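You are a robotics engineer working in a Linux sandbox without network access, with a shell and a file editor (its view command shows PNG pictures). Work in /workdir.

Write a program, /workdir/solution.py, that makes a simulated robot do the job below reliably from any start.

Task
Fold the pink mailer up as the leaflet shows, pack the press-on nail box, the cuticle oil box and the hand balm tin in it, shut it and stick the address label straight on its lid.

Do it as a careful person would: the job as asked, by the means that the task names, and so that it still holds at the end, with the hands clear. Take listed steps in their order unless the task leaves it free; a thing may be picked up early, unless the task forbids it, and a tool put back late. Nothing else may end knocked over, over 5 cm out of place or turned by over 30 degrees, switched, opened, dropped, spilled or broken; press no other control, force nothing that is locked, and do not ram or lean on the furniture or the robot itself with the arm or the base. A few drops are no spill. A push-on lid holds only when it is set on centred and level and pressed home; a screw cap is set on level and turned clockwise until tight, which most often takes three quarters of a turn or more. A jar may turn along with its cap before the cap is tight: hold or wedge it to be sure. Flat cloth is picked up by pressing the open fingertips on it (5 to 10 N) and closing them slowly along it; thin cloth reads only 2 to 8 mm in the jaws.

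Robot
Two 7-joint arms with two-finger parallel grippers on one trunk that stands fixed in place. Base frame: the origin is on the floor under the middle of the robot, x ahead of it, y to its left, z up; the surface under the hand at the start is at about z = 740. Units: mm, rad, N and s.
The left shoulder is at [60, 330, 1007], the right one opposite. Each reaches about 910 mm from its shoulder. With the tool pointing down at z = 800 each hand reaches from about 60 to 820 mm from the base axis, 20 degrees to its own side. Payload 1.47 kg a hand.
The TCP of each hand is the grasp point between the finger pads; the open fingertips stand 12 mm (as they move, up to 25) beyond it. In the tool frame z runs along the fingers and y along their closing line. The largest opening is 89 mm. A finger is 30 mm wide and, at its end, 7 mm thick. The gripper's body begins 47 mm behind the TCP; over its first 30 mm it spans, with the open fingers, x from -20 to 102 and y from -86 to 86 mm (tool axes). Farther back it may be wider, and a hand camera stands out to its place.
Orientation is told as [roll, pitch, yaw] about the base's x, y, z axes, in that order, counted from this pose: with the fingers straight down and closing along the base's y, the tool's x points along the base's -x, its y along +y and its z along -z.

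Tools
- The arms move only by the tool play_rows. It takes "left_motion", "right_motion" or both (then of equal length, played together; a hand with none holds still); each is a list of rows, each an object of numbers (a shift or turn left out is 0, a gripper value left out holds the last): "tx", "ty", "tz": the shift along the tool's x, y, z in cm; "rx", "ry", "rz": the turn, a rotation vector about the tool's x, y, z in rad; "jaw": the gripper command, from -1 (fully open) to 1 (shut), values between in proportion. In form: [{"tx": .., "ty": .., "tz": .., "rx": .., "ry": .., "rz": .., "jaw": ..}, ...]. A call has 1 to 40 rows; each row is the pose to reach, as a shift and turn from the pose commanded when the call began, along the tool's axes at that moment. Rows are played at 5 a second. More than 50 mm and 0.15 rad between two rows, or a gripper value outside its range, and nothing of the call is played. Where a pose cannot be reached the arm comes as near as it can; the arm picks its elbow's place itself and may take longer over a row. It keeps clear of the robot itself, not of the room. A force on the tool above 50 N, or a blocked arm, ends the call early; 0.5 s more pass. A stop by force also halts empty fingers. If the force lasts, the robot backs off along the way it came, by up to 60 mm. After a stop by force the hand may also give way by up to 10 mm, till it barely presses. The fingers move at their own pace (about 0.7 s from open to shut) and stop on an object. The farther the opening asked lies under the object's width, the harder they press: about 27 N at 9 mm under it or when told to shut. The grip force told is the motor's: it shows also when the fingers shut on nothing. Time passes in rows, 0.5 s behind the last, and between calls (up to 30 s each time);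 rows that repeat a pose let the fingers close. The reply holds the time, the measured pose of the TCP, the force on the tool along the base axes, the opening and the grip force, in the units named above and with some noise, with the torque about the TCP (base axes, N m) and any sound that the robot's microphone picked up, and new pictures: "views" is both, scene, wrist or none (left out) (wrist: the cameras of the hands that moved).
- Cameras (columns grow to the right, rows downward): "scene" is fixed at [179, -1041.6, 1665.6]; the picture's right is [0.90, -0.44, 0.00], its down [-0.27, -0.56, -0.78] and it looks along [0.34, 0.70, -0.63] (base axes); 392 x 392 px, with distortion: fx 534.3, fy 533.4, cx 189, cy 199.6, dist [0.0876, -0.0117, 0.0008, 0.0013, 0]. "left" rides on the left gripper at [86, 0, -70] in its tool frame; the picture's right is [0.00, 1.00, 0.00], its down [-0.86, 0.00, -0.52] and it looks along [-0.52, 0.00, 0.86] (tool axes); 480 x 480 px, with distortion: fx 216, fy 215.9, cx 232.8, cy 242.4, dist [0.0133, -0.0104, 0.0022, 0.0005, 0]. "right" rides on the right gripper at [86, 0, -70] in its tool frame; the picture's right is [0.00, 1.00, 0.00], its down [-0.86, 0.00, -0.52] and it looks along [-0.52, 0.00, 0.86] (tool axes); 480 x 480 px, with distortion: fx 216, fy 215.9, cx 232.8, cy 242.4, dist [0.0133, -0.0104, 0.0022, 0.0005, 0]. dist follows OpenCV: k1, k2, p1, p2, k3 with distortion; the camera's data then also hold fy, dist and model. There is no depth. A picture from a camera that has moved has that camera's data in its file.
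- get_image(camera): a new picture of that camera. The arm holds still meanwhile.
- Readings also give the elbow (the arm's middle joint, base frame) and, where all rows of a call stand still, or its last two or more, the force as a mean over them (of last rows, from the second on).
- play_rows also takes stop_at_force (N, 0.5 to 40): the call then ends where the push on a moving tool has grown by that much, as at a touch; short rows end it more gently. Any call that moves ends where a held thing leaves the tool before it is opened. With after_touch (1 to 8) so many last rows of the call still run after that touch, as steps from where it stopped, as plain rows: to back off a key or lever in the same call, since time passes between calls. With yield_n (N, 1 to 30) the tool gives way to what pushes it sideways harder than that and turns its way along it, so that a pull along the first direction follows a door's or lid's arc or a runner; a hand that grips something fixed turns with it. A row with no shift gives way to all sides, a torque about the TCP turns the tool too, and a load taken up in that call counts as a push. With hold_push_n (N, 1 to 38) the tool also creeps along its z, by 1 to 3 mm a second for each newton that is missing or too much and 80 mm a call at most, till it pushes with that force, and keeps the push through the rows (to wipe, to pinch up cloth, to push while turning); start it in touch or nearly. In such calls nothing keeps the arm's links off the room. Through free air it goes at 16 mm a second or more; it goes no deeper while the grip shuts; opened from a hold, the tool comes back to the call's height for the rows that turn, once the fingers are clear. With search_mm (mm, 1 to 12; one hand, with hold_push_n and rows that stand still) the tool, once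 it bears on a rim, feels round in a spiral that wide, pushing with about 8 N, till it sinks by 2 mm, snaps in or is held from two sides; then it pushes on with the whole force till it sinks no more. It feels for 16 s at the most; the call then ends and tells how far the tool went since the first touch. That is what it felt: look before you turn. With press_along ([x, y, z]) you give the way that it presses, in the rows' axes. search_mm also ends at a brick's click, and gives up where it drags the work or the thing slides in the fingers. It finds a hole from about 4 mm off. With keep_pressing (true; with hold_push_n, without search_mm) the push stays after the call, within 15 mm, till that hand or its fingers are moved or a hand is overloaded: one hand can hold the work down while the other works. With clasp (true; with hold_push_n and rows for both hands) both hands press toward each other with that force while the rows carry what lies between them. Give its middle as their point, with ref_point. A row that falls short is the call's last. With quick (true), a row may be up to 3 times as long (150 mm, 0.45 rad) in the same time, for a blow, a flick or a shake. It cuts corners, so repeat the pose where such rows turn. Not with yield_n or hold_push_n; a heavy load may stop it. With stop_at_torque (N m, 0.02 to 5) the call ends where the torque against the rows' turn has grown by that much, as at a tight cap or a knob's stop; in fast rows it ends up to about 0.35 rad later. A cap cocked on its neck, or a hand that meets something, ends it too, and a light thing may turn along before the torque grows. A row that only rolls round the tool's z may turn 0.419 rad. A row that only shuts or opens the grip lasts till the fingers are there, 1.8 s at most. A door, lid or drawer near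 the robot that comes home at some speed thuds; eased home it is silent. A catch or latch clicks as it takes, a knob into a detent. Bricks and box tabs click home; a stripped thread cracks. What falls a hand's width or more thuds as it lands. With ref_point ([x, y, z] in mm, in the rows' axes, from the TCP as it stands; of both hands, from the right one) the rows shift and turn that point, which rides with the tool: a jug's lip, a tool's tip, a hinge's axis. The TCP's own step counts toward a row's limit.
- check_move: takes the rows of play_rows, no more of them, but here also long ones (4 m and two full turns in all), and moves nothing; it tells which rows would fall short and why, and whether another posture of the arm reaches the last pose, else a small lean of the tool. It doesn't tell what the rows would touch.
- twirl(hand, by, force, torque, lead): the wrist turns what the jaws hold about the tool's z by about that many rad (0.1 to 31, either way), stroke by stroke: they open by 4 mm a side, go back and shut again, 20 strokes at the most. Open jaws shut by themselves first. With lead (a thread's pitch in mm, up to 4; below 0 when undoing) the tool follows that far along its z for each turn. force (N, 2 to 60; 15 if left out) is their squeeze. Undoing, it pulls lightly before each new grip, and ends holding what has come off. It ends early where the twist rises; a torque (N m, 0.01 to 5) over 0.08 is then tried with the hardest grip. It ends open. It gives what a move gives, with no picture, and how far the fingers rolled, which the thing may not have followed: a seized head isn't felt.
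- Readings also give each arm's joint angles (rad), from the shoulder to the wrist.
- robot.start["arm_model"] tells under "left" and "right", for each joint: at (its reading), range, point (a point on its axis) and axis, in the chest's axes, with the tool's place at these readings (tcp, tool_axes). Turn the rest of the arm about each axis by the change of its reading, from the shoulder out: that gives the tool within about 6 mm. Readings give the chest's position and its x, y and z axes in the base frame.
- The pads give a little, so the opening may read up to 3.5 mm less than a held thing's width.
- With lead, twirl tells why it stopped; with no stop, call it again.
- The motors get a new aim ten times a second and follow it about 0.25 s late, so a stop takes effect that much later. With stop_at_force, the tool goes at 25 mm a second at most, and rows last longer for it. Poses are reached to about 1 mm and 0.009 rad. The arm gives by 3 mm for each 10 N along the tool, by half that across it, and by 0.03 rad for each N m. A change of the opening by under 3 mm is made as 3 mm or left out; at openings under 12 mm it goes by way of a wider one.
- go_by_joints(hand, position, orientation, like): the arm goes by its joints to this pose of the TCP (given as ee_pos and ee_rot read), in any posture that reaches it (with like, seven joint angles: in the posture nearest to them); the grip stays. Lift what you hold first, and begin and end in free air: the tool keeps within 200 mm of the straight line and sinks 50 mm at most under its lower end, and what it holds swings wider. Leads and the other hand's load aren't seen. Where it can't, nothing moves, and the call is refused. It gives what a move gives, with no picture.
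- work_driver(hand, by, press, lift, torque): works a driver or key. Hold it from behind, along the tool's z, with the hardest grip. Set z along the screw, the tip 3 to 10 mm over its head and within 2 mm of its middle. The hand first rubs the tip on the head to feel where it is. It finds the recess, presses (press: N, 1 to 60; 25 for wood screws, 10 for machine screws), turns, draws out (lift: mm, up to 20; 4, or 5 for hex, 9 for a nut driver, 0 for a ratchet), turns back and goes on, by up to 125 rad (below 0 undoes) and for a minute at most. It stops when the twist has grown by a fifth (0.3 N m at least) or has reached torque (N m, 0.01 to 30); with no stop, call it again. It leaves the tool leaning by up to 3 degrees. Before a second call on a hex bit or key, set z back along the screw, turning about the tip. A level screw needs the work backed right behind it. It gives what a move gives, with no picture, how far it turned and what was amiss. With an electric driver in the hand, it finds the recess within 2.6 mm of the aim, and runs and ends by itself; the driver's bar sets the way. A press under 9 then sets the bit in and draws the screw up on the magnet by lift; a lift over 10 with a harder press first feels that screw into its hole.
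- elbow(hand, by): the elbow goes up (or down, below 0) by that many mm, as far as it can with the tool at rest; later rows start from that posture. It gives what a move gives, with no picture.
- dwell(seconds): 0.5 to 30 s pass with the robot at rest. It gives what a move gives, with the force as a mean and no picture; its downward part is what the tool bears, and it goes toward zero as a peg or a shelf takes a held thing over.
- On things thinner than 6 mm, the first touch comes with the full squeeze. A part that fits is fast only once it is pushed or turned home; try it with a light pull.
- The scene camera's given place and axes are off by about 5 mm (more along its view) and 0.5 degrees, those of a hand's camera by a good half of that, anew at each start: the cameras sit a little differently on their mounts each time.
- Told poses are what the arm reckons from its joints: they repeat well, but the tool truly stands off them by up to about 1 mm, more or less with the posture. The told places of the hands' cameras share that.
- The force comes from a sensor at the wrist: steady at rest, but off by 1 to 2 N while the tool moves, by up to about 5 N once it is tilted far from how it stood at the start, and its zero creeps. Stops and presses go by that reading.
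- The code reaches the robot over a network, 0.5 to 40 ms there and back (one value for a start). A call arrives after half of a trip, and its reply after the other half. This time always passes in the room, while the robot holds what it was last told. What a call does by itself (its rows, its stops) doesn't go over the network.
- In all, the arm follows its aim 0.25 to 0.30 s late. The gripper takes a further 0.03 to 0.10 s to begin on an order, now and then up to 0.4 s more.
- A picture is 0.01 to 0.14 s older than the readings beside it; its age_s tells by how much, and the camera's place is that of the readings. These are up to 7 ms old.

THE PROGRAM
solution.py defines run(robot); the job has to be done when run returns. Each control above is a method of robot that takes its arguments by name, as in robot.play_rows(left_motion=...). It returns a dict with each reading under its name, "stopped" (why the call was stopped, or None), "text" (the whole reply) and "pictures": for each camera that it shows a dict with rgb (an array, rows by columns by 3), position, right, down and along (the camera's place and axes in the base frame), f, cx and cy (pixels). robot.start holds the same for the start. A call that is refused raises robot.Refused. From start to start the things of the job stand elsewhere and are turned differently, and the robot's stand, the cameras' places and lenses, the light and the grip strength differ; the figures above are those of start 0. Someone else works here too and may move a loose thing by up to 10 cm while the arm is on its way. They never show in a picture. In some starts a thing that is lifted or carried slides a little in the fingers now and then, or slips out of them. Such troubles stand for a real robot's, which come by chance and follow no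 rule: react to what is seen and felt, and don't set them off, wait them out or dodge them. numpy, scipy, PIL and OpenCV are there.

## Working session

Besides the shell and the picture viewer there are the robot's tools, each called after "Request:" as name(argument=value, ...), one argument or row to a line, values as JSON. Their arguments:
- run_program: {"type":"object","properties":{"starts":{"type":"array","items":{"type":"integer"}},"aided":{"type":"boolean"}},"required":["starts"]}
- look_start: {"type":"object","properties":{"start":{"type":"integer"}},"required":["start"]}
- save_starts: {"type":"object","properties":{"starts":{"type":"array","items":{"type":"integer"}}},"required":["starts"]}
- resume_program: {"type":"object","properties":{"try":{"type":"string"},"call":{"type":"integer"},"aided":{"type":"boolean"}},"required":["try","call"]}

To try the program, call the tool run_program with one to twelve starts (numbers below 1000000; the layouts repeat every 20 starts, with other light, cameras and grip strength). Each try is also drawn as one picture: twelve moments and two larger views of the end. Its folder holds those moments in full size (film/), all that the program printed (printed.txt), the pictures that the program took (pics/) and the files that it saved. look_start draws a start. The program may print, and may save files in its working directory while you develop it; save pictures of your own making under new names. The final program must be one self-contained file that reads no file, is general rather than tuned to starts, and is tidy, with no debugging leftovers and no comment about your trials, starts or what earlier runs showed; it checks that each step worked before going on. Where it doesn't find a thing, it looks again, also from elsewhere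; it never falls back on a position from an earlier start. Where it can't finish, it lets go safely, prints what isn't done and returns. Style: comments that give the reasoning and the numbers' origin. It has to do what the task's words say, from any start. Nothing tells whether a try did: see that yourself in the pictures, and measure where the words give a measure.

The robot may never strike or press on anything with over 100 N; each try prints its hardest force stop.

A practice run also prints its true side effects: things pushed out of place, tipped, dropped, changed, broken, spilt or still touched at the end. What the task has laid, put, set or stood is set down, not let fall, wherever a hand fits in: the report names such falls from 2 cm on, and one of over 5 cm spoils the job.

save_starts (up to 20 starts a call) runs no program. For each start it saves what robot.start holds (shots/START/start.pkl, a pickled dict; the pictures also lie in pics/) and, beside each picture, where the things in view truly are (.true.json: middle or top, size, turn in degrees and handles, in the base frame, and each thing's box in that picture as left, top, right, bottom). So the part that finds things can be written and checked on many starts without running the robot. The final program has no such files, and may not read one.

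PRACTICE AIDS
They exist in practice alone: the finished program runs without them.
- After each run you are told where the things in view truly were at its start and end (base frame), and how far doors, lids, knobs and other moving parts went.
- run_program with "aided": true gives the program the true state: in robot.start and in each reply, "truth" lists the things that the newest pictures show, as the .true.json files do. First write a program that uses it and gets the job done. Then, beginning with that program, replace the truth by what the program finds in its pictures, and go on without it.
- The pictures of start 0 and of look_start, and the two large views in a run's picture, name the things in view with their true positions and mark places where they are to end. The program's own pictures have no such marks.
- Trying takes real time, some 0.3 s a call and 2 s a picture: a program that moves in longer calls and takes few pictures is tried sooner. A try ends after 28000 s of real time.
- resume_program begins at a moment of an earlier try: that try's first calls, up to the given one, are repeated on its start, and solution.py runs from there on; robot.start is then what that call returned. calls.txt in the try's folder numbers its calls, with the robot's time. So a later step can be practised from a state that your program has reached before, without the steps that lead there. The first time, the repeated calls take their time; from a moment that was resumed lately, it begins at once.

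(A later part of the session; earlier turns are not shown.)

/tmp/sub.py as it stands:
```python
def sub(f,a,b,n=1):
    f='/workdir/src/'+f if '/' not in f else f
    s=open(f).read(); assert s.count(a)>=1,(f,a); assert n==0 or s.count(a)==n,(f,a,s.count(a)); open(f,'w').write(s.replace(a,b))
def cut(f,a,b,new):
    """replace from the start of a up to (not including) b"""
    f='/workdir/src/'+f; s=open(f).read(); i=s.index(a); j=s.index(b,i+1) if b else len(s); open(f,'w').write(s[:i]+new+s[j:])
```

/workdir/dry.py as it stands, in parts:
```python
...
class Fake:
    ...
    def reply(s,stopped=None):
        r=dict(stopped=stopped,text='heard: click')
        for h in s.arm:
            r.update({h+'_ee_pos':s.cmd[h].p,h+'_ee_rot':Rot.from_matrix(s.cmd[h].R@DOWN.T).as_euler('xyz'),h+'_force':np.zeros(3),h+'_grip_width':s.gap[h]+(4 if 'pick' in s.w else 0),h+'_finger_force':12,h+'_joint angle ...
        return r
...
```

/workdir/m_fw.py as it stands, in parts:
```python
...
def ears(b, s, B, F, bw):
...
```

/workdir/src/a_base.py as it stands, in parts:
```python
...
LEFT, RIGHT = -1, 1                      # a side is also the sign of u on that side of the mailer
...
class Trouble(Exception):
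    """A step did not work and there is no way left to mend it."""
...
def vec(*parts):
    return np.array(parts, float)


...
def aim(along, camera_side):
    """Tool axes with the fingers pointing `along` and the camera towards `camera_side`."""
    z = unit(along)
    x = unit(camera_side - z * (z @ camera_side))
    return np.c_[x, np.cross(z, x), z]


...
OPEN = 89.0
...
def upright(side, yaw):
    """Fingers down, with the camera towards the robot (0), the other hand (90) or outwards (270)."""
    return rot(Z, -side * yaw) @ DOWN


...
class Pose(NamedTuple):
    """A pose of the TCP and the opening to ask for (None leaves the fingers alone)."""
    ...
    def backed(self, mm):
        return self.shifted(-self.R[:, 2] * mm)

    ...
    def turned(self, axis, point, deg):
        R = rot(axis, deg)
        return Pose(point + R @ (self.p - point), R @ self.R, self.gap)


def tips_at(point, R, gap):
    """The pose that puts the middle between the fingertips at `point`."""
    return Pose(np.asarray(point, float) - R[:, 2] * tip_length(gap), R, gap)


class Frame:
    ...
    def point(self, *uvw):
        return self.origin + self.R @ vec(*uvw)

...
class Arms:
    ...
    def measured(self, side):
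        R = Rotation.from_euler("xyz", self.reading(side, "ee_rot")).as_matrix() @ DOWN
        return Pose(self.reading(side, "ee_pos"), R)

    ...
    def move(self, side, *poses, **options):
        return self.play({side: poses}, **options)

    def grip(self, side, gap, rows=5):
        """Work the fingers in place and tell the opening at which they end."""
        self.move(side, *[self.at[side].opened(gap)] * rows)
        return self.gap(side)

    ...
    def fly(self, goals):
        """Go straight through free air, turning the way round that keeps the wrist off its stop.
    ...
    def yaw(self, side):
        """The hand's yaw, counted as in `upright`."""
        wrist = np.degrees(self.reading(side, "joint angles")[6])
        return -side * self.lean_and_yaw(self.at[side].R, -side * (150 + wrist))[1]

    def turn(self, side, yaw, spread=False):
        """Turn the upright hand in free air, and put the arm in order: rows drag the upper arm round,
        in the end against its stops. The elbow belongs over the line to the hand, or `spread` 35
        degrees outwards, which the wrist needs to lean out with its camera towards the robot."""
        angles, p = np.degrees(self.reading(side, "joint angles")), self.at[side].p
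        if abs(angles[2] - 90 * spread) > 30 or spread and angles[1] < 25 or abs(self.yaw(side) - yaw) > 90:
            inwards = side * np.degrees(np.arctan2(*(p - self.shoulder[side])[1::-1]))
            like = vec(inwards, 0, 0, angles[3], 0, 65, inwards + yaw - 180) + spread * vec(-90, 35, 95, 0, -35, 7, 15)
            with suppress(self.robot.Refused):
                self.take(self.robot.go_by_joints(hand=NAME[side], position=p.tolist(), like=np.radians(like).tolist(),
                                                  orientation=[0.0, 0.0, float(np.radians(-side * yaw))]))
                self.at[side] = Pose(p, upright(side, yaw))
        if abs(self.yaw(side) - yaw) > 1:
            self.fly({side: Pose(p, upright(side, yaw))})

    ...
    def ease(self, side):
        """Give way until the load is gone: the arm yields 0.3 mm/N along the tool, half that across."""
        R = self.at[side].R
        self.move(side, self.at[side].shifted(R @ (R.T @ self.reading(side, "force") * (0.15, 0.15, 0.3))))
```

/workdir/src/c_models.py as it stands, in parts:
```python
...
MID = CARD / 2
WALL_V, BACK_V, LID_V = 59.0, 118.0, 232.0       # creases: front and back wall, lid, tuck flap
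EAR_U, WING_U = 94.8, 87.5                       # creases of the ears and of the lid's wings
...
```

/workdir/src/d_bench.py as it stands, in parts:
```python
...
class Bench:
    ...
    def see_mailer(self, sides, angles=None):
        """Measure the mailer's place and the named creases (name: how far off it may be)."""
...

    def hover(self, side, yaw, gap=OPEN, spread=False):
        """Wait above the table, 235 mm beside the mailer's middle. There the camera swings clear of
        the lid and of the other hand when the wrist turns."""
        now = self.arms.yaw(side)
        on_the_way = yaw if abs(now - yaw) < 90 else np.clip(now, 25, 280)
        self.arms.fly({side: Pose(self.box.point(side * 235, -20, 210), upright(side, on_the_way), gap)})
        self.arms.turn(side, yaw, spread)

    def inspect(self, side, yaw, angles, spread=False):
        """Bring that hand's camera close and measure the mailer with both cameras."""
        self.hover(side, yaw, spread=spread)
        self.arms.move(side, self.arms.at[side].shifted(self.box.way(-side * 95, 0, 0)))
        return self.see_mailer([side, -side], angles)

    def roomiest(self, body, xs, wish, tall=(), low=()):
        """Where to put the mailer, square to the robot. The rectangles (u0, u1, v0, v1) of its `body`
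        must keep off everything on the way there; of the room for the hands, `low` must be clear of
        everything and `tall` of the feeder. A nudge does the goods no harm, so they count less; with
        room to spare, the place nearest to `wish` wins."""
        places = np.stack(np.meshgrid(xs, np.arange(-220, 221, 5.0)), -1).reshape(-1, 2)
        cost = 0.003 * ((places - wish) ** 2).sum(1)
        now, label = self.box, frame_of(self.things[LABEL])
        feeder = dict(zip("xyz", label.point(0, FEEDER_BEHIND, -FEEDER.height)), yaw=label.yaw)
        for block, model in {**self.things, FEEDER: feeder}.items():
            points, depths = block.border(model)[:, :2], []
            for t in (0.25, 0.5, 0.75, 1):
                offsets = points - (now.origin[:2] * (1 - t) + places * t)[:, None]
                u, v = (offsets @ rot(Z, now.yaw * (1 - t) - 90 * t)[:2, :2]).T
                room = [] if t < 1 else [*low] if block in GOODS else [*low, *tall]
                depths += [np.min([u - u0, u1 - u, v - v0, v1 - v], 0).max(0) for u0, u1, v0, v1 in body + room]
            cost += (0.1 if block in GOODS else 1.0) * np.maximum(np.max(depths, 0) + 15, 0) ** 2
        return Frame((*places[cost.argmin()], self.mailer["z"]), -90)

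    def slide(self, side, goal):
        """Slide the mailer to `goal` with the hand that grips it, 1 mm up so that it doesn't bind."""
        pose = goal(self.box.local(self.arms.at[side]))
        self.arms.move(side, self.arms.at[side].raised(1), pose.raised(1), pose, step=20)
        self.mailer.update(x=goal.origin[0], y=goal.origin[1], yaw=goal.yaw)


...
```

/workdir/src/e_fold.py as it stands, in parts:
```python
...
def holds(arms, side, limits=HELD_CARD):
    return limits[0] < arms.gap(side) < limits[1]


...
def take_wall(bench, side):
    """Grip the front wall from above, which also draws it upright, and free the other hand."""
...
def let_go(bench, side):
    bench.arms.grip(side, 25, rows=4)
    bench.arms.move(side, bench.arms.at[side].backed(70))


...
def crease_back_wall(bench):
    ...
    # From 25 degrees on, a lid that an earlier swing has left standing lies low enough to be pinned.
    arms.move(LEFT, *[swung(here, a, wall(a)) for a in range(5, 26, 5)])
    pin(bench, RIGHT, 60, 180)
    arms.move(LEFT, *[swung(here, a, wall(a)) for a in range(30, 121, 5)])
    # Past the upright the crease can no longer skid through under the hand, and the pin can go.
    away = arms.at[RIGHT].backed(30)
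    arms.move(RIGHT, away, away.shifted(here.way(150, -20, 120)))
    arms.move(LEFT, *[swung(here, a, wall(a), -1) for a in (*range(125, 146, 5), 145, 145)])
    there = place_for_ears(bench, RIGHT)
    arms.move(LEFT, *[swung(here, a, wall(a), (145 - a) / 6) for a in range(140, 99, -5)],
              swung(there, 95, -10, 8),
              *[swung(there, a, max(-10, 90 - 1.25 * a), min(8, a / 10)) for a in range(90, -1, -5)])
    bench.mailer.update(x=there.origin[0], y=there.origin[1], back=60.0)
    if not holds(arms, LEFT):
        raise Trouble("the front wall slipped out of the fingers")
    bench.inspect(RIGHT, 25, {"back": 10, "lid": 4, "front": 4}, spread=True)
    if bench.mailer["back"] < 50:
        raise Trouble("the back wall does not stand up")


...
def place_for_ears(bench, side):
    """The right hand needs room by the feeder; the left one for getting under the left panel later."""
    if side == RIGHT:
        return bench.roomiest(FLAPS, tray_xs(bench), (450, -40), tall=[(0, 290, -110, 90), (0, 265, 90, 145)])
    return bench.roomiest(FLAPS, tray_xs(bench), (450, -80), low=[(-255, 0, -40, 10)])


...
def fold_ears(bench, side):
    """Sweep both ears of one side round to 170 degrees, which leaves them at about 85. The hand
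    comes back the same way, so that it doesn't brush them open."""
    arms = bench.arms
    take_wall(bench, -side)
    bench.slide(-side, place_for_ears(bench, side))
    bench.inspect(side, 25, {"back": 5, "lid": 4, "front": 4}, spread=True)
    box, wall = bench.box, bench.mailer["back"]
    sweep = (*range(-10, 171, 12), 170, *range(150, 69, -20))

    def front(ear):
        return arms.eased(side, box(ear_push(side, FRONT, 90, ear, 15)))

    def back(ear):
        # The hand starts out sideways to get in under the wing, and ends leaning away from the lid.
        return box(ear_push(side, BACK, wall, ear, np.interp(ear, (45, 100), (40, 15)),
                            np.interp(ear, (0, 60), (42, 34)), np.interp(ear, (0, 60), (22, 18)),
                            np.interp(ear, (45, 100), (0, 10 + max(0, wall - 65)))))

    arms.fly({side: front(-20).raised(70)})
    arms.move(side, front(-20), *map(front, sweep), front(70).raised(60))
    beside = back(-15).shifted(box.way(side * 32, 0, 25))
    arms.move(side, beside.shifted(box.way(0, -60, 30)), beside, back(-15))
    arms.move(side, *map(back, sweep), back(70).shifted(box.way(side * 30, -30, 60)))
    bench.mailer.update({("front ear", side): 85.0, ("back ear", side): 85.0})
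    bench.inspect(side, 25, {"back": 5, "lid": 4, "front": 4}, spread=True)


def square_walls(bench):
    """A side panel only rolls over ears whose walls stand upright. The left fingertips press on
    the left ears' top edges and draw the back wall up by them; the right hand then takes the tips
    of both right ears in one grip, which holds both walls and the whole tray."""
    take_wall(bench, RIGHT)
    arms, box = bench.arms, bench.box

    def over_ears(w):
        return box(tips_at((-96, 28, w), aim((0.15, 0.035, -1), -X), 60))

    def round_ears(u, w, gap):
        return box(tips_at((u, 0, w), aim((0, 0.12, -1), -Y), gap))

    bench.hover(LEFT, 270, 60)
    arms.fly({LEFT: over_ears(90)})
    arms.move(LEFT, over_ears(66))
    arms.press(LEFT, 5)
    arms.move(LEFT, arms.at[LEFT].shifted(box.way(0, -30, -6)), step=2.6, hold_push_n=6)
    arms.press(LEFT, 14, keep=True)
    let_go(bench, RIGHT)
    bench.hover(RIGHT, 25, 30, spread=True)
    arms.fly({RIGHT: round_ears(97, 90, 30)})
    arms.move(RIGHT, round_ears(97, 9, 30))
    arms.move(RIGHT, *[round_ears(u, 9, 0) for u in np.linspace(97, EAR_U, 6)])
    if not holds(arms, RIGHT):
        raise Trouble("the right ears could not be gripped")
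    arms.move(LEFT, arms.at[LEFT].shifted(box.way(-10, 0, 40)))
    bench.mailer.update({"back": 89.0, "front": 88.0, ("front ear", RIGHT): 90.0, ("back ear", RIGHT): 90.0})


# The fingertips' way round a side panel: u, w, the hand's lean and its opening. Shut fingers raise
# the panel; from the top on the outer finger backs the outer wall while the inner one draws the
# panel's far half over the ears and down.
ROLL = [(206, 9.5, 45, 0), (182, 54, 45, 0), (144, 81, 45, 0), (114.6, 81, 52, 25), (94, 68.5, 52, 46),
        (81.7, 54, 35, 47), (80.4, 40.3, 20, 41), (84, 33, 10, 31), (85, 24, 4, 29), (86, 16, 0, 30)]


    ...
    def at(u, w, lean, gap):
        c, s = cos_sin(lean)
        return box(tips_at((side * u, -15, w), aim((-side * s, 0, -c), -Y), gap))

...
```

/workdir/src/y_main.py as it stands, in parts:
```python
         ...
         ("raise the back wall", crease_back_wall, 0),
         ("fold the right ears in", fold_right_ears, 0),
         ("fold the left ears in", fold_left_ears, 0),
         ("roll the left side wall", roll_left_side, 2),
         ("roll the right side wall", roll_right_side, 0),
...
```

```bash
cd /workdir; L() { python3 lc.py $1 "$2" $3 | sed -E 's/ q\[[^]]*\]//g' | cut -c1-210; }; for s in 21 36 30 33 27 24; do echo "=== $s L"; L 066_$s "#121 " 12 | sed -E 's/roll_side:[0-9]+ t=[0-9.]+ //; s/ (RBE|RFE|LBE|LFE)=[0-9]+//g' | grep -v "hover\|FIT\|STEP\|TROUBLE\|ROOM"; done; for s in 27 24; do echo "=== $s R"; L 066_$s "==== STEP 6" 24 | grep roll_side | grep -v hover | sed -E 's/roll_side:[0-9]+ t=[0-9.]+ //; s/ (RBE|RFE|LBE|LFE)=[0-9]+//g' ; done
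```

```text
=== 21 L
#121  l36   |l[479 -45 782] F[1 -2 1] w28.4/1 |r[494 -227 774] F[0 1 2] w2.8/25 T FW=91 LIW=94 LOW=88 LWT=64 (495 -132 742 -90 0)
#122  l8   |l[480 -40 779] F[1 3 2] w9.2/28 |r[494 -229 774] F[0 -2 2] w3.2/25 T LIW=114 LOW=90 LWT=66 (495 -135 741 -90 0)
#123  l4   |l[479 -42 779] F[1 -1 0] w36.4/0 |r[494 -228 774] F[-1 1 2] w3.2/25 T LIW=101 LOW=89 LWT=58 (495 -132 741 -90 0)
#124  l8   |l[478 -37 778] F[0 -2 0] w9.2/28 T LIW=119 LOW=90 LWT=60 (495 -132 742 -90 0)
#125  l4   |l[478 -37 779] F[1 -1 0] w36.4/1 T LIW=107 LOW=89 LWT=57
#126  l8   |l[478 -37 778] F[0 -1 0] w9.2/28 T LIW=121 LOW=90 LWT=59
#127  l4   |l[479 -37 779] F[1 -1 0] w36.4/1 |r[494 -228 774] F[-2 1 6] w3.2/25 T LIW=108 LOW=89 LWT=55 (495 -132 741 -90 0)
#128  l8   |l[478 -37 778] F[0 -1 0] w9.2/28 |r[494 -228 774] F[0 2 2] w3.2/25 T LIW=121 LOW=90 LWT=58 (495 -132 742 -90 0)
#129  l4   |l[478 -37 779] F[1 -1 1] w36.4/1 T LIW=108 LOW=89 LWT=55
#130  l8   |l[478 -37 778] F[0 -1 0] w9.2/28 T LIW=121 LOW=90 LWT=58
#131  l4   |l[479 -37 779] F[0 -1 1] w36.4/0 T LIW=109 LOW=89 LWT=55
=== 36 L
#121  l36   |l[385 7 782] F[1 1 3] w28.8/2 |r[395 -172 774] F[0 -1 3] w3.2/23 T FW=91 LIW=65 LOW=90 LWT=90 (399 -79 741 -90 0)
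#122  l8   |l[386 11 781] F[-1 5 7] w20.4/20 T LIW=84 LWT=82
#123  l4   |l[385 10 778] F[1 -1 0] w35.6/1 T LIW=79 LOW=88 LWT=78 (399 -78 741 -91 0)
#124  l8   |l[386 16 778] F[1 3 1] w9.2/26 T LIW=110 LOW=90 LWT=70 (400 -79 741 -91 0)
#125  l4   |l[386 15 778] F[1 0 -1] w36.4/0 T LIW=106 LWT=72 (400 -78 741 -91 0)
#126  l8   |l[385 16 778] F[0 3 0] w9.2/26 T LWT=74 (400 -79 742 -91 0)
#127  l4   |l[385 15 778] F[1 0 0] w36.4/0 T LIW=105 (400 -78 741 -91 0)
#128  l8   |l[385 16 778] F[1 2 0] w9.2/26 T LWT=75 (400 -79 742 -91 0)
#129  l4   |l[385 16 778] F[1 0 0] w36.4/0 T LIW=104 (400 -78 741 -91 0)
#130  l8   |l[385 16 778] F[0 2 0] w9.2/26 T LWT=76 (400 -79 742 -91 0)
#131  l4   |l[385 15 778] F[1 0 -1] w36.4/0 T LIW=103 (400 -78 741 -91 0)
=== 30 L
#121  l36   |l[482 -30 781] F[0 -1 2] w28.3/1 |r[494 -212 775] F[0 0 3] w3.2/25 T FW=90 LIW=73 LOW=90 LWT=86 (497 -118 742 -90 0)
#122  l8   |l[482 -24 781] F[-2 5 6] w9.6/28 |r[494 -213 775] F[0 -3 4] w3.2/26 T LIW=111 LWT=69 (498 -119 741 -90 0)
#123  l4   |l[482 -26 779] F[0 0 0] w36.4/0 T LIW=109 (497 -118 741 -91 0)
#124  l8   |l[482 -21 779] F[-1 -2 0] w9.2/28 |r[494 -212 775] F[1 2 1] w3.2/25 T LIW=110 LWT=70 (498 -117 742 -90 0)
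#125  l4   |l[482 -21 779] F[0 0 0] w36.4/0 |r[493 -212 775] F[-2 -1 4] w3.2/25 T LIW=109 LWT=69 (497 -118 742 -90 0)
#126  l8   |l[482 -21 779] F[0 -2 0] w9.2/28 T LIW=110 LWT=70 (497 -116 742 -90 0)
#127  l4   |l[482 -21 779] F[0 0 0] w36.0/0 T LIW=108 (496 -117 741 -90 0)
#128  l8   |l[482 -21 779] F[0 -2 0] w9.2/28 |r[493 -212 775] F[0 2 2] w3.2/25 T LIW=109 LWT=71 (496 -116 742 -90 0)
#129  l4   |l[482 -20 779] F[0 1 0] w36.4/0 T LIW=108 (496 -117 742 -90 0)
#130  l8   |l[482 -21 779] F[0 -1 0] w9.2/28 T LWT=72 (496 -116 742 -90 0)
#131  l4   |l[482 -21 779] F[0 0 0] w36.4/0 T LIW=107 (496 -117 742 -90 0)
=== 33 L
#121  l36   |l[419 132 786] F[-4 7 13] w43.3/16 |r[445 -56 774] F[1 -3 1] w3.0/25 T FW=81 LIW=108 LOW=91 LWT=58 (451 39 741 -89 0)
#122  l8   |l[419 135 782] F[-1 4 8] w37.6/10 T FW=82 LIW=114 LOW=90 LWT=62
#123  l4   |l[418 135 781] F[-1 1 5] w42.6/3 T LIW=110 (451 40 742 -88 0)
#124  l8   |l[418 139 782] F[0 0 6] w35.0/13 |r[445 -55 774] F[0 -1 -3] w3.0/25 T LIW=118 (451 41 742 -88 0)
#125  l4   |l[418 140 780] F[-1 1 4] w40.7/3 T LIW=111 LWT=67
#126  l8   |l[418 140 781] F[-1 0 3] w36.5/14 T LIW=116 LWT=64 (450 41 742 -88 0)
#127  l4   |l[418 140 780] F[-1 1 3] w41.0/2 T LIW=114 LWT=65 (451 41 742 -88 0)
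#128  l8   |l[417 140 780] F[-1 -1 3] w36.9/13 T LIW=115 (450 41 742 -88 0)
#129  l4   |l[418 141 779] F[0 1 3] w42.2/2 T LWT=64 (451 40 742 -88 0)
#130  l8   |l[418 140 780] F[-1 -1 3] w36.9/14 T LIW=116 (450 41 742 -88 0)
#131  l4   |l[418 141 780] F[0 2 4] w42.2/4 T (451 40 742 -88 0)
=== 27 L
#121  l36   |l[406 7 782] F[0 0 2] w29.6/1 |r[415 -174 775] F[0 0 1] w3.1/25 T FW=89 LIW=61 LOW=89 LWT=94 (419 -79 741 -90 0)
#122  l8   |l[406 14 781] F[0 6 8] w9.4/28 |r[415 -176 775] F[0 -4 2] w3.1/25 T LIW=110 LOW=90 LWT=70 (420 -81 742 -90 0)
#123  l4   |l[406 11 779] F[0 0 0] w36.3/0 |r[414 -174 775] F[0 0 0] w3.1/26 T LIW=104 LWT=76 (419 -79 742 -90 0)
#124  l8   |l[405 16 779] F[0 2 0] w9.4/28 T LWT=77
#125  l4   |l[406 16 779] F[0 0 0] w36.3/0 T LIW=102
#126  l8   |l[406 16 779] F[0 2 0] w9.4/27 T LWT=78
#127  l4   |l[405 16 779] F[0 0 0] w36.3/0 T LIW=101
#128  l8   |l[405 16 779] F[0 2 0] w9.4/28 T LWT=79
#129  l4   |l[405 16 779] F[0 0 0] w36.3/0 T LIW=100
#130  l8  !! heard: click, click |l[405 17 779] F[0 1 0] w9.4/28 T LWT=80
#131 roll_side:1035/grip t=248.4  r4   |r[414 -174 774] F[0 0 0] w30.0/0 T (419 -79 742 -91 0)
#132  r2   |r[414 -174 859] F[0 0 1] w30.0/0 T (419 -79 742 -90 0)
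=== 24 L
#121  l36   |l[433 -9 781] F[-1 -1 2] w30.8/1 |r[444 -189 774] F[0 0 2] w3.1/25 T FW=88 LIW=60 LOW=90 LWT=94 (448 -94 741 -90 0)
#122  l8   |l[434 -2 780] F[-2 6 7] w9.4/28 |r[444 -191 774] F[1 -4 3] w3.1/25 T LIW=107 LWT=73 (449 -97 741 -90 0)
#123  l4   |l[433 -5 778] F[0 0 0] w36.3/0 T LIW=104 LWT=76 (449 -96 741 -90 0)
#124  l8   |l[433 0 778] F[-1 2 0] w9.4/28 T LWT=77 (449 -95 742 -90 0)
#125  l4   |l[433 0 778] F[-1 0 0] w36.3/0 |r[444 -190 774] F[1 -1 3] w3.1/25 T LIW=102 (449 -95 741 -90 0)
#126  l8   |l[433 0 778] F[-1 1 0] w9.4/28 T LWT=78 (449 -95 742 -90 0)
#127  l4   |l[433 0 778] F[0 0 0] w36.3/0 T LIW=101 (449 -95 741 -90 0)
#128  l8   |l[433 0 778] F[0 1 0] w9.4/28 T LWT=79 (449 -95 742 -90 0)
#129  l4   |l[433 0 778] F[0 0 0] w36.3/0 T LIW=100
#130  l8  !! heard: click, click |l[433 0 778] F[-1 2 0] w9.4/28 T LWT=80
#131 roll_side:1035/grip t=244.4  r4   |r[444 -190 773] F[0 0 0] w30.0/0 T
#132  r2   |r[444 -190 858] F[0 0 0] w30.0/0
=== 27 R
#135 roll_side:1015/inspect t=254.2  r2   |r[408 -90 951] F[0 0 0] w88.5/0
#138 roll_side:1024/fly t=256.4  r7   |r[410 -231 848] F[-1 0 1] w0.0/23
#139  r5l5   |r[411 -176 768] F[0 0 0] w0.0/23 T RIW=5 ROW=11 RWT=6 (428 49 743 -90 1)
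#140  r36   |r[413 -38 782] F[0 1 1] w31.2/1 T RIW=55 ROW=90 RWT=99 (428 49 742 -90 0)
#141  r8   |l[414 147 778] F[0 5 0] w9.4/28 |r[414 -44 782] F[-2 -7 10] w9.4/28 T RIW=110 RWT=70 (428 51 742 -90 0)
#142  r4   |l[413 145 779] F[0 0 0] w9.4/28 |r[413 -42 779] F[0 0 0] w36.3/0 T RIW=101 RWT=78 (428 49 742 -90 0)
#143  r8   |r[413 -47 779] F[0 2 1] w9.8/28 T RWT=80
#144  r4   |r[413 -47 779] F[0 0 0] w36.3/0 T RIW=99
#145  r8  !! heard: click, click |r[413 -47 779] F[0 2 0] w9.4/28 T RIW=100 RWT=81
#146 roll_side:1035/grip t=278.0  l4   |l[413 144 779] F[0 0 0] w30.4/0 T LIW=99 (428 48 742 -90 0)
#147  l2   |l[413 145 864] F[0 0 0] w30.4/0
=== 24 R
#135 roll_side:1015/inspect t=249.8  r2   |r[428 -135 950] F[1 -1 0] w88.9/0
#138 roll_side:1024/fly t=251.9  r7   |r[435 -276 846] F[0 0 0] w0.0/22
#139  r5l5   |r[434 -220 766] F[1 -1 0] w0.0/23 T RIW=5 ROW=10 RWT=6 (448 4 743 -90 1)
#140  r36   |r[434 -83 781] F[1 1 1] w31.2/1 T RIW=56 ROW=90 RWT=99 (449 4 742 -90 0)
#141  r8   |l[432 101 778] F[0 4 0] w9.4/28 |r[435 -89 781] F[-1 -6 8] w9.4/28 T RIW=108 RWT=72 (449 6 742 -90 0)
#142  r4   |l[432 100 778] F[0 0 0] w9.4/28 |r[435 -87 778] F[0 0 0] w36.3/0 T RIW=100 RWT=79 (449 4 742 -90 0)
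#143  r8   |r[434 -91 779] F[1 2 0] w9.4/28 T RIW=101 RWT=80
#144  r4   |r[434 -92 778] F[1 0 0] w36.3/0 T RIW=99
#145  r8  !! heard: click, click |r[434 -91 778] F[0 1 0] w9.4/28 T RIW=100 RWT=81
#146 roll_side:1035/grip t=273.9  l4   |l[432 100 778] F[0 0 0] w30.4/0 T LIW=99
#147  l2   |l[432 100 864] F[0 0 0] w30.4/0
```

```bash
cd /workdir; L() { python3 lc.py $1 "$2" $3 | sed -E 's/ q\[[^]]*\]//g; s/ hand=.*//' | cut -c1-230; }; for s in 33 23 39; do echo "=== $s"; L 066_$s "#9[5] " 24 | sed -E 's/ t=[0-9.]+ //' | grep -v "hover\|ROOM" | awk '/TROUBLE/{exit} {print}'; done
```

```text
=== 33
#95 fold_ears:972/inspect l2   |l[431 181 950] F[0 -1 0] w88.9/0 |r[388 0 800] F[0 0 1] w3.0/25 T BW=54 FW=89 LBE=82 LFE=82 RBE=82 RFE=83 (448 40 742 -90 0)
FIT pink mailer agree 432 like 0.99 [0.99, 0.99] x=448.4 y=39.6 yaw=-90.5 back=56.8 lid=0.5 front=88.5 ERR [ 0.4 -0.4 -0.5]
==== STEP 5 roll the left side wall call 97
#100 square_walls:989/fly l4   |l[476 139 852] F[0 0 0] w60.0/0 T L=6
#101 square_walls:990 l1   |l[477 138 828] F[0 0 0] w60.0/0
#102 square_walls:991/press l6 push=5 keepFalse  |l[479 139 823] F[0 0 4] w60.4/1 T BW=53 LBE=81
#103 square_walls:992 l12 push=6  |l[450 138 819] F[1 0 6] w60.4/1 T LBE=82 LFE=81
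#104 square_walls:993/press l6 push=14 keepTrue  |l[450 137 817] F[0 1 13] w61.6/3 T FW=90 LFE=82
#105 let_go:836/grip r4   |r[388 1 798] F[0 0 0] w24.7/0 T FW=91 LBE=83 LFE=83 LLW=-2 (448 40 741 -90 0)
#106 let_go:837 r2   |l[450 138 811] F[-1 0 11] w62.7/3 |r[387 -24 864] F[0 0 0] w24.7/0 T BW=83 FW=92 LFE=82 L=-2
#109 square_walls:996/fly r4   |r[444 -57 855] F[-1 0 -1] w30.0/0
#110 square_walls:997 r2   |r[444 -57 774] F[0 0 0] w30.0/0
#111 square_walls:998 r6   |r[445 -56 774] F[-1 -2 0] w3.0/25 T LBE=83 LFE=82 RBE=89 RFE=89 (448 40 742 -90 0)
#112 square_walls:1001 l1  !! stopped in row 1 (left hand): the held thing left the tool |l[447 149 839] F[0 0 0] w60.0/0 T LBE=82 LFE=78 RBE=90 RFE=90 (449 40 742 -90 0)
#113 square_walls:1001 l1   |l[450 147 857] F[0 0 0] w60.0/0
#116 roll_side:1015/inspect l2   |l[430 181 950] F[0 0 0] w88.9/0 |r[445 -55 775] F[-1 -1 4] w4.2/25 T RBE=82 RFE=84 TF=4 (441 46 741 -84 0)
FIT pink mailer agree 387 like 0.98 [0.97, 1.0] x=442.5 y=46.7 yaw=-83.7 back=85.8 lid=1.2 front=88.2 ERR [1.5 0.7 0.3]
#119 roll_side:1024/fly l7   |l[396 323 848] F[-1 -1 0] w0.0/23 T BW=82 (442 46 741 -84 0)
=== 23
#95 fold_ears:972/inspect l2   |l[426 116 950] F[0 0 0] w88.8/0 |r[387 -64 799] F[0 0 2] w3.1/25 T BW=58 FW=89 LBE=82 LFE=84 RBE=79 RFE=86 (447 -24 742 -90 0)
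FIT pink mailer agree 465 like 1.0 [0.99, 1.0] x=445.7 y=-25.1 yaw=-90.3 back=58.4 lid=1.2 front=88.5 ERR [-1.3 -1.1 -0.3]
==== STEP 5 roll the left side wall call 97
#100 square_walls:989/fly l4   |l[474 74 850] F[0 0 0] w59.5/0
#101 square_walls:990 l1   |l[474 74 827] F[0 0 0] w59.5/0
#102 square_walls:991/press l6 push=5 keepFalse  |l[475 74 824] F[0 0 4] w60.0/1 T BW=57
#103 square_walls:992 l12 push=6  |l[446 74 819] F[1 0 5] w60.0/1 T (447 -24 741 -90 0)
#104 square_walls:993/press l6 push=14 keepTrue  |l[446 73 817] F[-3 1 13] w61.2/4 |r[388 -64 799] F[3 1 0] w3.1/25 T FW=90 LBE=84 LFE=86 (447 -24 742 -90 0)
#105 let_go:836/grip r4   |r[387 -64 799] F[0 1 0] w24.8/0 T FW=92 LLW=-2 (447 -24 741 -90 0)
#106 let_go:837 r2   |r[387 -89 864] F[0 1 0] w24.8/0 T BW=84 L=-2
#109 square_walls:996/fly r4   |l[442 75 795] F[0 0 0] w60.0/0 |r[482 -101 792] F[-3 -7 31] w30.0/0 T BW=20 LBE=64 LFE=102 LLW=-4 LOW=2 L=98 RLW=-8 (382 19 762 -114 20)
#110 square_walls:997 r2  !! stopped in row 2 (right hand): the force on the tool passed its limit at 69 N (the readings are from after the stop) |l[443 75 796] F[-2 2 3] w59.5/0 |r[485 -97 790] F[1 -5 7] w30.0/0 T BW=26 
=== 39
#96 fold_ears:972/inspect l2   |l[433 1 950] F[0 0 0] w88.9/0
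FIT pink mailer agree 438 like 1.0 [0.99, 1.0] x=452.0 y=-138.8 yaw=-90.1 back=55.6 lid=-0.2 front=88.2 ERR [ 0.   1.2 -0.1]
==== STEP 5 roll the left side wall call 98
#101 square_walls:989/fly l4   |l[479 -39 850] F[0 0 0] w60.1/0 T L=5
#102 square_walls:990 l1   |l[480 -40 827] F[0 0 0] w60.1/0
#103 square_walls:991/press l6 push=5 keepFalse  |l[481 -40 824] F[0 0 5] w60.5/2 T BW=54 LBE=81
#104 square_walls:992 l12 push=6  |l[452 -40 819] F[1 1 7] w60.5/1 T LBE=82 LFE=82
#105 square_walls:993/press l6 push=14 keepTrue  |l[452 -42 817] F[-2 1 14] w62.0/4 T FW=90 LBE=84 LFE=85
#106 let_go:836/grip r4   |r[392 -180 800] F[0 0 0] w25.0/0 T FW=92 LLW=-2 (452 -140 741 -90 0)
#107 let_go:837 r2   |r[393 -202 865] F[0 0 0] w25.0/0 T BW=84 LBE=85
#110 square_walls:996/fly r4   |l[449 -40 792] F[0 0 0] w60.1/0 |r[563 -327 783] F[-1 0 -1] w30.0/0 T BW=68 LFE=83
#111 square_walls:997 r11   |r[449 -237 775] F[0 0 0] w30.0/0 T L=6 (399 -52 742 -142 0)
#112 square_walls:998 r6   |r[449 -234 775] F[0 0 0] w0.0/23
```

```bash
cd /workdir; for a in "23 #107 4" "39 #108 4" "33 #114 3" "33 #107 3" "21 #107 2" "21 #114 2"; do set -- $a; echo "== $1"; grep -A$(( $3 * 3 )) -m1 "^$2 " runs/066_start$1/log.txt | grep -v "^      T" | sed -E 's/([0-9]\.[0-9]{2})[0-9]+/\1/g; s/ +/ /g' | cut -c1-420 | head -$(( $3 * 2 )); done; grep -h go_by_joints runs/066_*/log.txt | grep -o '!!.*' | sed -E 's/[0-9.]+/N/g' | sort | uniq -c
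```

```text
== 23
#107 roll_left_side:1052/square_walls:995/hover:692/fly:235 t=195.1 r5 
 l [446 73 815] F[-2 0 14] w61.9/4 q[ 24 10 8 136 10 28 114] r [ 425 -260 951] F[0 0 0] w30.0/0 q[ 3 -18 7 138 3 60 99]
#108 roll_left_side:1052/square_walls:995/hover:693/turn:255 t=199.1 go_by_joints hand=right position=[424.53, -259.96, 950.24] like=[-1.38, 0.61, 1.65, 2.40, -0.61, 1.25, -2.25] orientation=[0.0, 0.0, -0.43] !! stopped (left hand): the held thing left the tool; the commanded pose is now the measured one
 l [444 72 801] F[ 0 -2 4] w62.4/1 q[ 24 12 9 136 10 27 113] r [ 436 -209 904] F[ 2 -2 -2] w30.0/0 q[-62 41 98 125 -46 83 -80]
#109 roll_left_side:1052/square_walls:996/fly:235 t=200.6 r4 
 l [442 75 795] F[0 0 0] w60.0/0 q[ 24 12 8 136 10 26 113] r [ 482 -101 792] F[-3 -7 31] w30.0/0 q[-29 52 73 115 -63 74 -91]
#110 roll_left_side:1052/square_walls:997 t=201.4 r2 !! stopped in row 2 (right hand): the force on the tool passed its limit at 69 N (the readings are from after the stop); the commanded pose is now the measured one
 l [443 75 796] F[-2 2 3] w59.5/0 q[ 24 12 8 136 10 26 113] r [485 -97 790] F[ 1 -5 7] w30.0/0 q[-30 53 73 115 -63 71 -92]
== 39
#108 roll_left_side:1052/square_walls:995/hover:692/fly:235 t=191.3 r5 
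 l [451 -42 814] F[-3 1 14] w62.4/5 q[ 30 21 12 120 1 32 130] r [ 432 -374 951] F[0 0 0] w30.0/0 q[ -2 -17 -5 137 -1 60 84]
#109 roll_left_side:1052/square_walls:995/hover:693/turn:255 t=194.6 go_by_joints hand=right position=[431.71, -373.74, 950.46] like=[-1.68, 0.61, 1.65, 2.39, -0.61, 1.25, -2.56] orientation=[0.0, 0.0, -0.43] !! stopped (left hand): the held thing left the tool; the commanded pose is now the measured one
 l [450 -40 805] F[0 0 0] w60.1/0 q[ 30 22 12 120 1 31 130] r [ 451 -291 905] F[0 1 0] w30.0/0 q[-49 7 65 122 -21 74 -47]
#110 roll_left_side:1052/square_walls:996/fly:235 t=196.0 r4 
 l [449 -40 792] F[0 0 0] w60.1/0 q[ 31 24 12 120 1 30 130] r [ 563 -327 783] F[-1 0 -1] w30.0/0 q[-28 44 46 100 -52 79 -58]
#111 roll_left_side:1052/square_walls:997 t=199.5 r11 
 l [449 -40 793] F[0 0 0] w60.1/0 q[ 31 24 12 120 1 30 130] r [ 449 -237 775] F[0 0 0] w30.0/0 q[ -68 35 77 144 -66 39 -119]
== 33
#114 roll_left_side:1053/roll_side:1015/inspect:697/hover:692/fly:235 t=212.5 l4 
 l [430 275 951] F[0 0 0] w88.9/0 q[ 6 -17 2 137 1 60 97] r [445 -55 774] F[0 0 0] w2.7/25 q[ -21 33 58 129 -54 39 -104]
#115 roll_left_side:1053/roll_side:1015/inspect:697/hover:693/turn:255 t=217.4 go_by_joints hand=left position=[430.47, 274.81, 950.47] like=[-1.42, 0.61, 1.65, 2.39, -0.61, 1.25, -2.29] orientation=[0.0, 0.0, 0.43] 
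 l [431 275 951] F[0 0 0] w88.9/0 q[ -89 55 115 133 -48 82 -106] r [445 -55 774] F[-1 0 2] w4.2/26 q[ -22 33 58 129 -54 39 -104]
#116 roll_left_side:1053/roll_side:1015/inspect:698 t=219.2 l2 
 l [430 181 950] F[0 0 0] w88.9/0 q[-74 47 111 129 -45 77 -97] r [445 -55 775] F[-1 -1 4] w4.2/25 q[ -22 33 58 129 -54 39 -104]
== 33
#107 roll_left_side:1052/square_walls:995/hover:692/fly:235 t=200.0 r5 
 l [449 138 808] F[-2 0 13] w63.5/5 q[ 15 7 9 141 13 28 102] r [ 426 -195 951] F[0 0 0] w30.0/0 q[ 11 -14 9 134 3 60 108]
#108 roll_left_side:1052/square_walls:995/hover:693/turn:255 t=205.0 go_by_joints hand=right position=[426.37, -195.16, 950.47] like=[-1.21, 0.61, 1.65, 2.34, -0.61, 1.25, -2.09] orientation=[0.0, 0.0, -0.43] 
 l [449 138 807] F[-3 0 13] w63.5/4 q[ 15 7 9 141 13 28 102] r [ 426 -195 951] F[0 0 0] w30.0/0 q[ -87 36 117 132 -34 69 -107]
#109 roll_left_side:1052/square_walls:996/fly:235 t=206.3 r4 
 l [449 138 807] F[-3 0 13] w63.5/4 q[ 15 7 9 141 13 28 103] r [444 -57 855] F[-1 0 -1] w30.0/0 q[ -36 25 76 128 -40 47 -114]
== 21
#107 roll_left_side:1052/square_walls:995/hover:692/fly:235 t=202.5 r5 
 l [493 -38 814] F[-4 0 14] w61.6/4 q[ 21 27 19 112 -5 35 131] r [ 477 -368 950] F[0 0 0] w30.0/0 q[ -6 -8 1 129 0 59 85]
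#108 roll_left_side:1052/square_walls:995/hover:693/turn:255 t=207.4 go_by_joints hand=right position=[478.24, -368.14, 950.32] like=[-1.66, 0.61, 1.65, 2.25, -0.61, 1.25, -2.53] orientation=[0.0, 0.0, -0.43] 
 l [493 -38 814] F[-4 -1 13] w61.2/5 q[ 21 27 19 112 -5 35 131] r [ 478 -368 951] F[0 0 0] w30.0/0 q[-103 34 108 127 -35 69 -133]
== 21
#114 roll_left_side:1053/roll_side:1015/inspect:697/hover:692/fly:235 t=214.8 l4 
 l [475 102 950] F[ 0 -1 0] w88.8/0 q[ 12 2 17 118 0 60 119] r [ 494 -228 773] F[0 0 0] w3.2/25 q[ -53 33 64 135 -57 36 -126]
#115 roll_left_side:1053/roll_side:1015/inspect:697/hover:693/turn:255 t=219.8 go_by_joints hand=left position=[475.18, 101.84, 950.32] like=[-1.06, 0.61, 1.65, 2.06, -0.61, 1.25, -1.94] orientation=[0.0, 0.0, 0.43] 
 l [475 102 950] F[0 0 0] w88.8/0 q[ -52 31 92 116 -33 69 -101] r [ 494 -228 773] F[0 1 0] w2.8/26 q[ -53 33 64 135 -57 36 -126]
      2 !! stopped (left hand): the held thing left the tool; the commanded pose is now the measured one
```

```bash
cd /workdir
cat > /tmp/e3.py <<'EOF'
exec(open('/tmp/sub.py').read())
sub('a_base.py','''                self.at[side] = Pose(p, upright(side, yaw))
        if abs(self.yaw(side) - yaw) > 1:''','''                self.at[side] = self.measured(side) if self.reply["stopped"] else Pose(p, upright(side, yaw))
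        if abs(self.yaw(side) - yaw) > 1:''')
cut('d_bench.py','    def hover(self','    def roomiest','''    def hover(self, side, yaw, gap=OPEN, spread=False):
        """Wait above the table, well beside the mailer: when the arm is put in order the hand swings
        by up to 90 mm inwards and 50 down, and its camera must still clear the lid."""
        now = self.arms.yaw(side)
        on_the_way = yaw if abs(now - yaw) < 90 else np.clip(now, 25, 280)
        self.arms.fly({side: Pose(self.box.point(side * 290, -30, 255), upright(side, on_the_way), gap)})
        self.arms.turn(side, yaw, spread)

    def inspect(self, side, yaw, angles, spread=False, out=140):
        """Bring that hand's camera close and measure the mailer with both cameras."""
        if abs(self.arms.yaw(side) - yaw) > 45:
            self.hover(side, yaw, spread=spread)
        self.arms.fly({side: Pose(self.box.point(side * out, -20, 210), upright(side, yaw), OPEN)})
        return self.see_mailer([side, -side], angles)

''')
cut('e_fold.py','def square_walls','# The fingertips\' way round','''def square_walls(bench):
    """A side panel only rolls over ears whose walls stand upright, so the right hand must hold both
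    walls at once, by the tips of both right ears. Pulled upright and let go, the back wall stops 10
    degrees higher than before, and then the tips are just near enough for one grip. Pushed down, the
    pads slide on the front ear and take the back ear along."""
    arms = bench.arms
    take_wall(bench, LEFT)
    bench.slide(LEFT, place_for_ears(bench, LEFT))
    bench.inspect(RIGHT, 25, {"back": 5, "lid": 4, "front": 4}, spread=True)
    box, leaning = bench.box, bench.mailer["back"]

    def on_back_ear(wall, u, gap):
        return box(tips_at((u, 22, 22), aim((0, 0.3, -1), -Y), gap).turned(X, vec(0, WALL_V, MID), wall - 90))

    def on_tips(u, v, w, gap):
        return box(tips_at((u, v, w), aim((0, 0.05, -1), -Y), gap))

    closing = np.linspace(EAR_U + 3, EAR_U, 5)
    arms.fly({RIGHT: on_back_ear(leaning, closing[0], 30).backed(55)})
    arms.move(RIGHT, on_back_ear(leaning, closing[0], 30), *[on_back_ear(leaning, u, 0) for u in closing])
    if not holds(arms, RIGHT):
        raise Trouble("the right back ear could not be gripped")
    arms.move(RIGHT, *[on_back_ear(a, EAR_U, 0) for a in (*np.linspace(leaning, 88, 6), 88)])
    arms.move(RIGHT, *[on_back_ear(a, EAR_U, 0) for a in (84, 80, 76, 72, 72)])
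    arms.grip(RIGHT, 26, rows=4)
    arms.move(RIGHT, on_tips(closing[0], 4, 27, 26), *[on_tips(u, 4, 27, 0) for u in closing])
    arms.move(RIGHT, on_tips(EAR_U, -4, -1, 0), step=3, stop_at_force=38)
    arms.ease(RIGHT)
    if not holds(arms, RIGHT):
        raise Trouble("the right ears could not be gripped")
    let_go(bench, LEFT)
    bench.holder = None
    bench.mailer.update({"back": 89.0, "front": 88.0, ("front ear", RIGHT): 90.0, ("back ear", RIGHT): 90.0})


''')
sub('e_fold.py','there = place_for_ears(bench, RIGHT)','there = place_for_ears(bench, LEFT)')
sub('e_fold.py','''bench.inspect(RIGHT, 25, {"back": 10, "lid": 4, "front": 4}, spread=True)''','''bench.inspect(RIGHT, 270, {"back": 10, "lid": 4, "front": 4})''')
sub('e_fold.py','''    bench.inspect(side, 25, {"back": 5, "lid": 4, "front": 4}, spread=True)


def square''','''

def square''')
sub('y_main.py','''         ("fold the right ears in", fold_right_ears, 0),
         ("fold the left ears in", fold_left_ears, 0),''','''         ("fold the left ears in", fold_left_ears, 0),
         ("fold the right ears in", fold_right_ears, 0),''')
EOF
python3 /tmp/e3.py; grep -n "inspect\|hover" src/[e-h]*.py
```

```text
src/e_fold.py:69:    bench.inspect(side, 270, {"front": 25})
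src/e_fold.py:87:    bench.inspect(side, 25, {"lid": 4}, spread=True)
src/e_fold.py:134:    bench.hover(side, 90, 0)
src/e_fold.py:141:        bench.hover(hand, 270)
src/e_fold.py:182:    bench.inspect(RIGHT, 270, {"back": 10, "lid": 4, "front": 4})
src/e_fold.py:215:    bench.inspect(side, 25, {"back": 5, "lid": 4, "front": 4}, spread=True)
src/e_fold.py:244:    bench.inspect(RIGHT, 25, {"back": 5, "lid": 4, "front": 4}, spread=True)
src/e_fold.py:281:    bench.inspect(side, 25, {"back": 3, "lid": 4, "front": 3}, spread=True)
src/f_pack.py:23:    bench.hover(RIGHT, 270)
src/f_pack.py:123:    bench.inspect(LEFT, 25, angles)
src/f_pack.py:127:                bench.hover(LEFT, 25)
src/f_pack.py:138:            if packed(bench, good, bench.inspect(LEFT, 25, angles)[:1]):
src/g_shut.py:49:    bench.hover(LEFT, 270)
src/g_shut.py:50:    bench.inspect(side, 270, {"back": 2, "lid": 4})
src/g_shut.py:131:        bench.hover(s, 270)
src/g_shut.py:133:        bench.inspect(side, 270, {"back": 2, "lid": 6, "flap": 8, ("wing", LEFT): 8, ("wing", RIGHT): 8})
src/h_label.py:78:    bench.hover(RIGHT, 270)
src/h_label.py:79:    bench.inspect(LEFT, 270, {})
```

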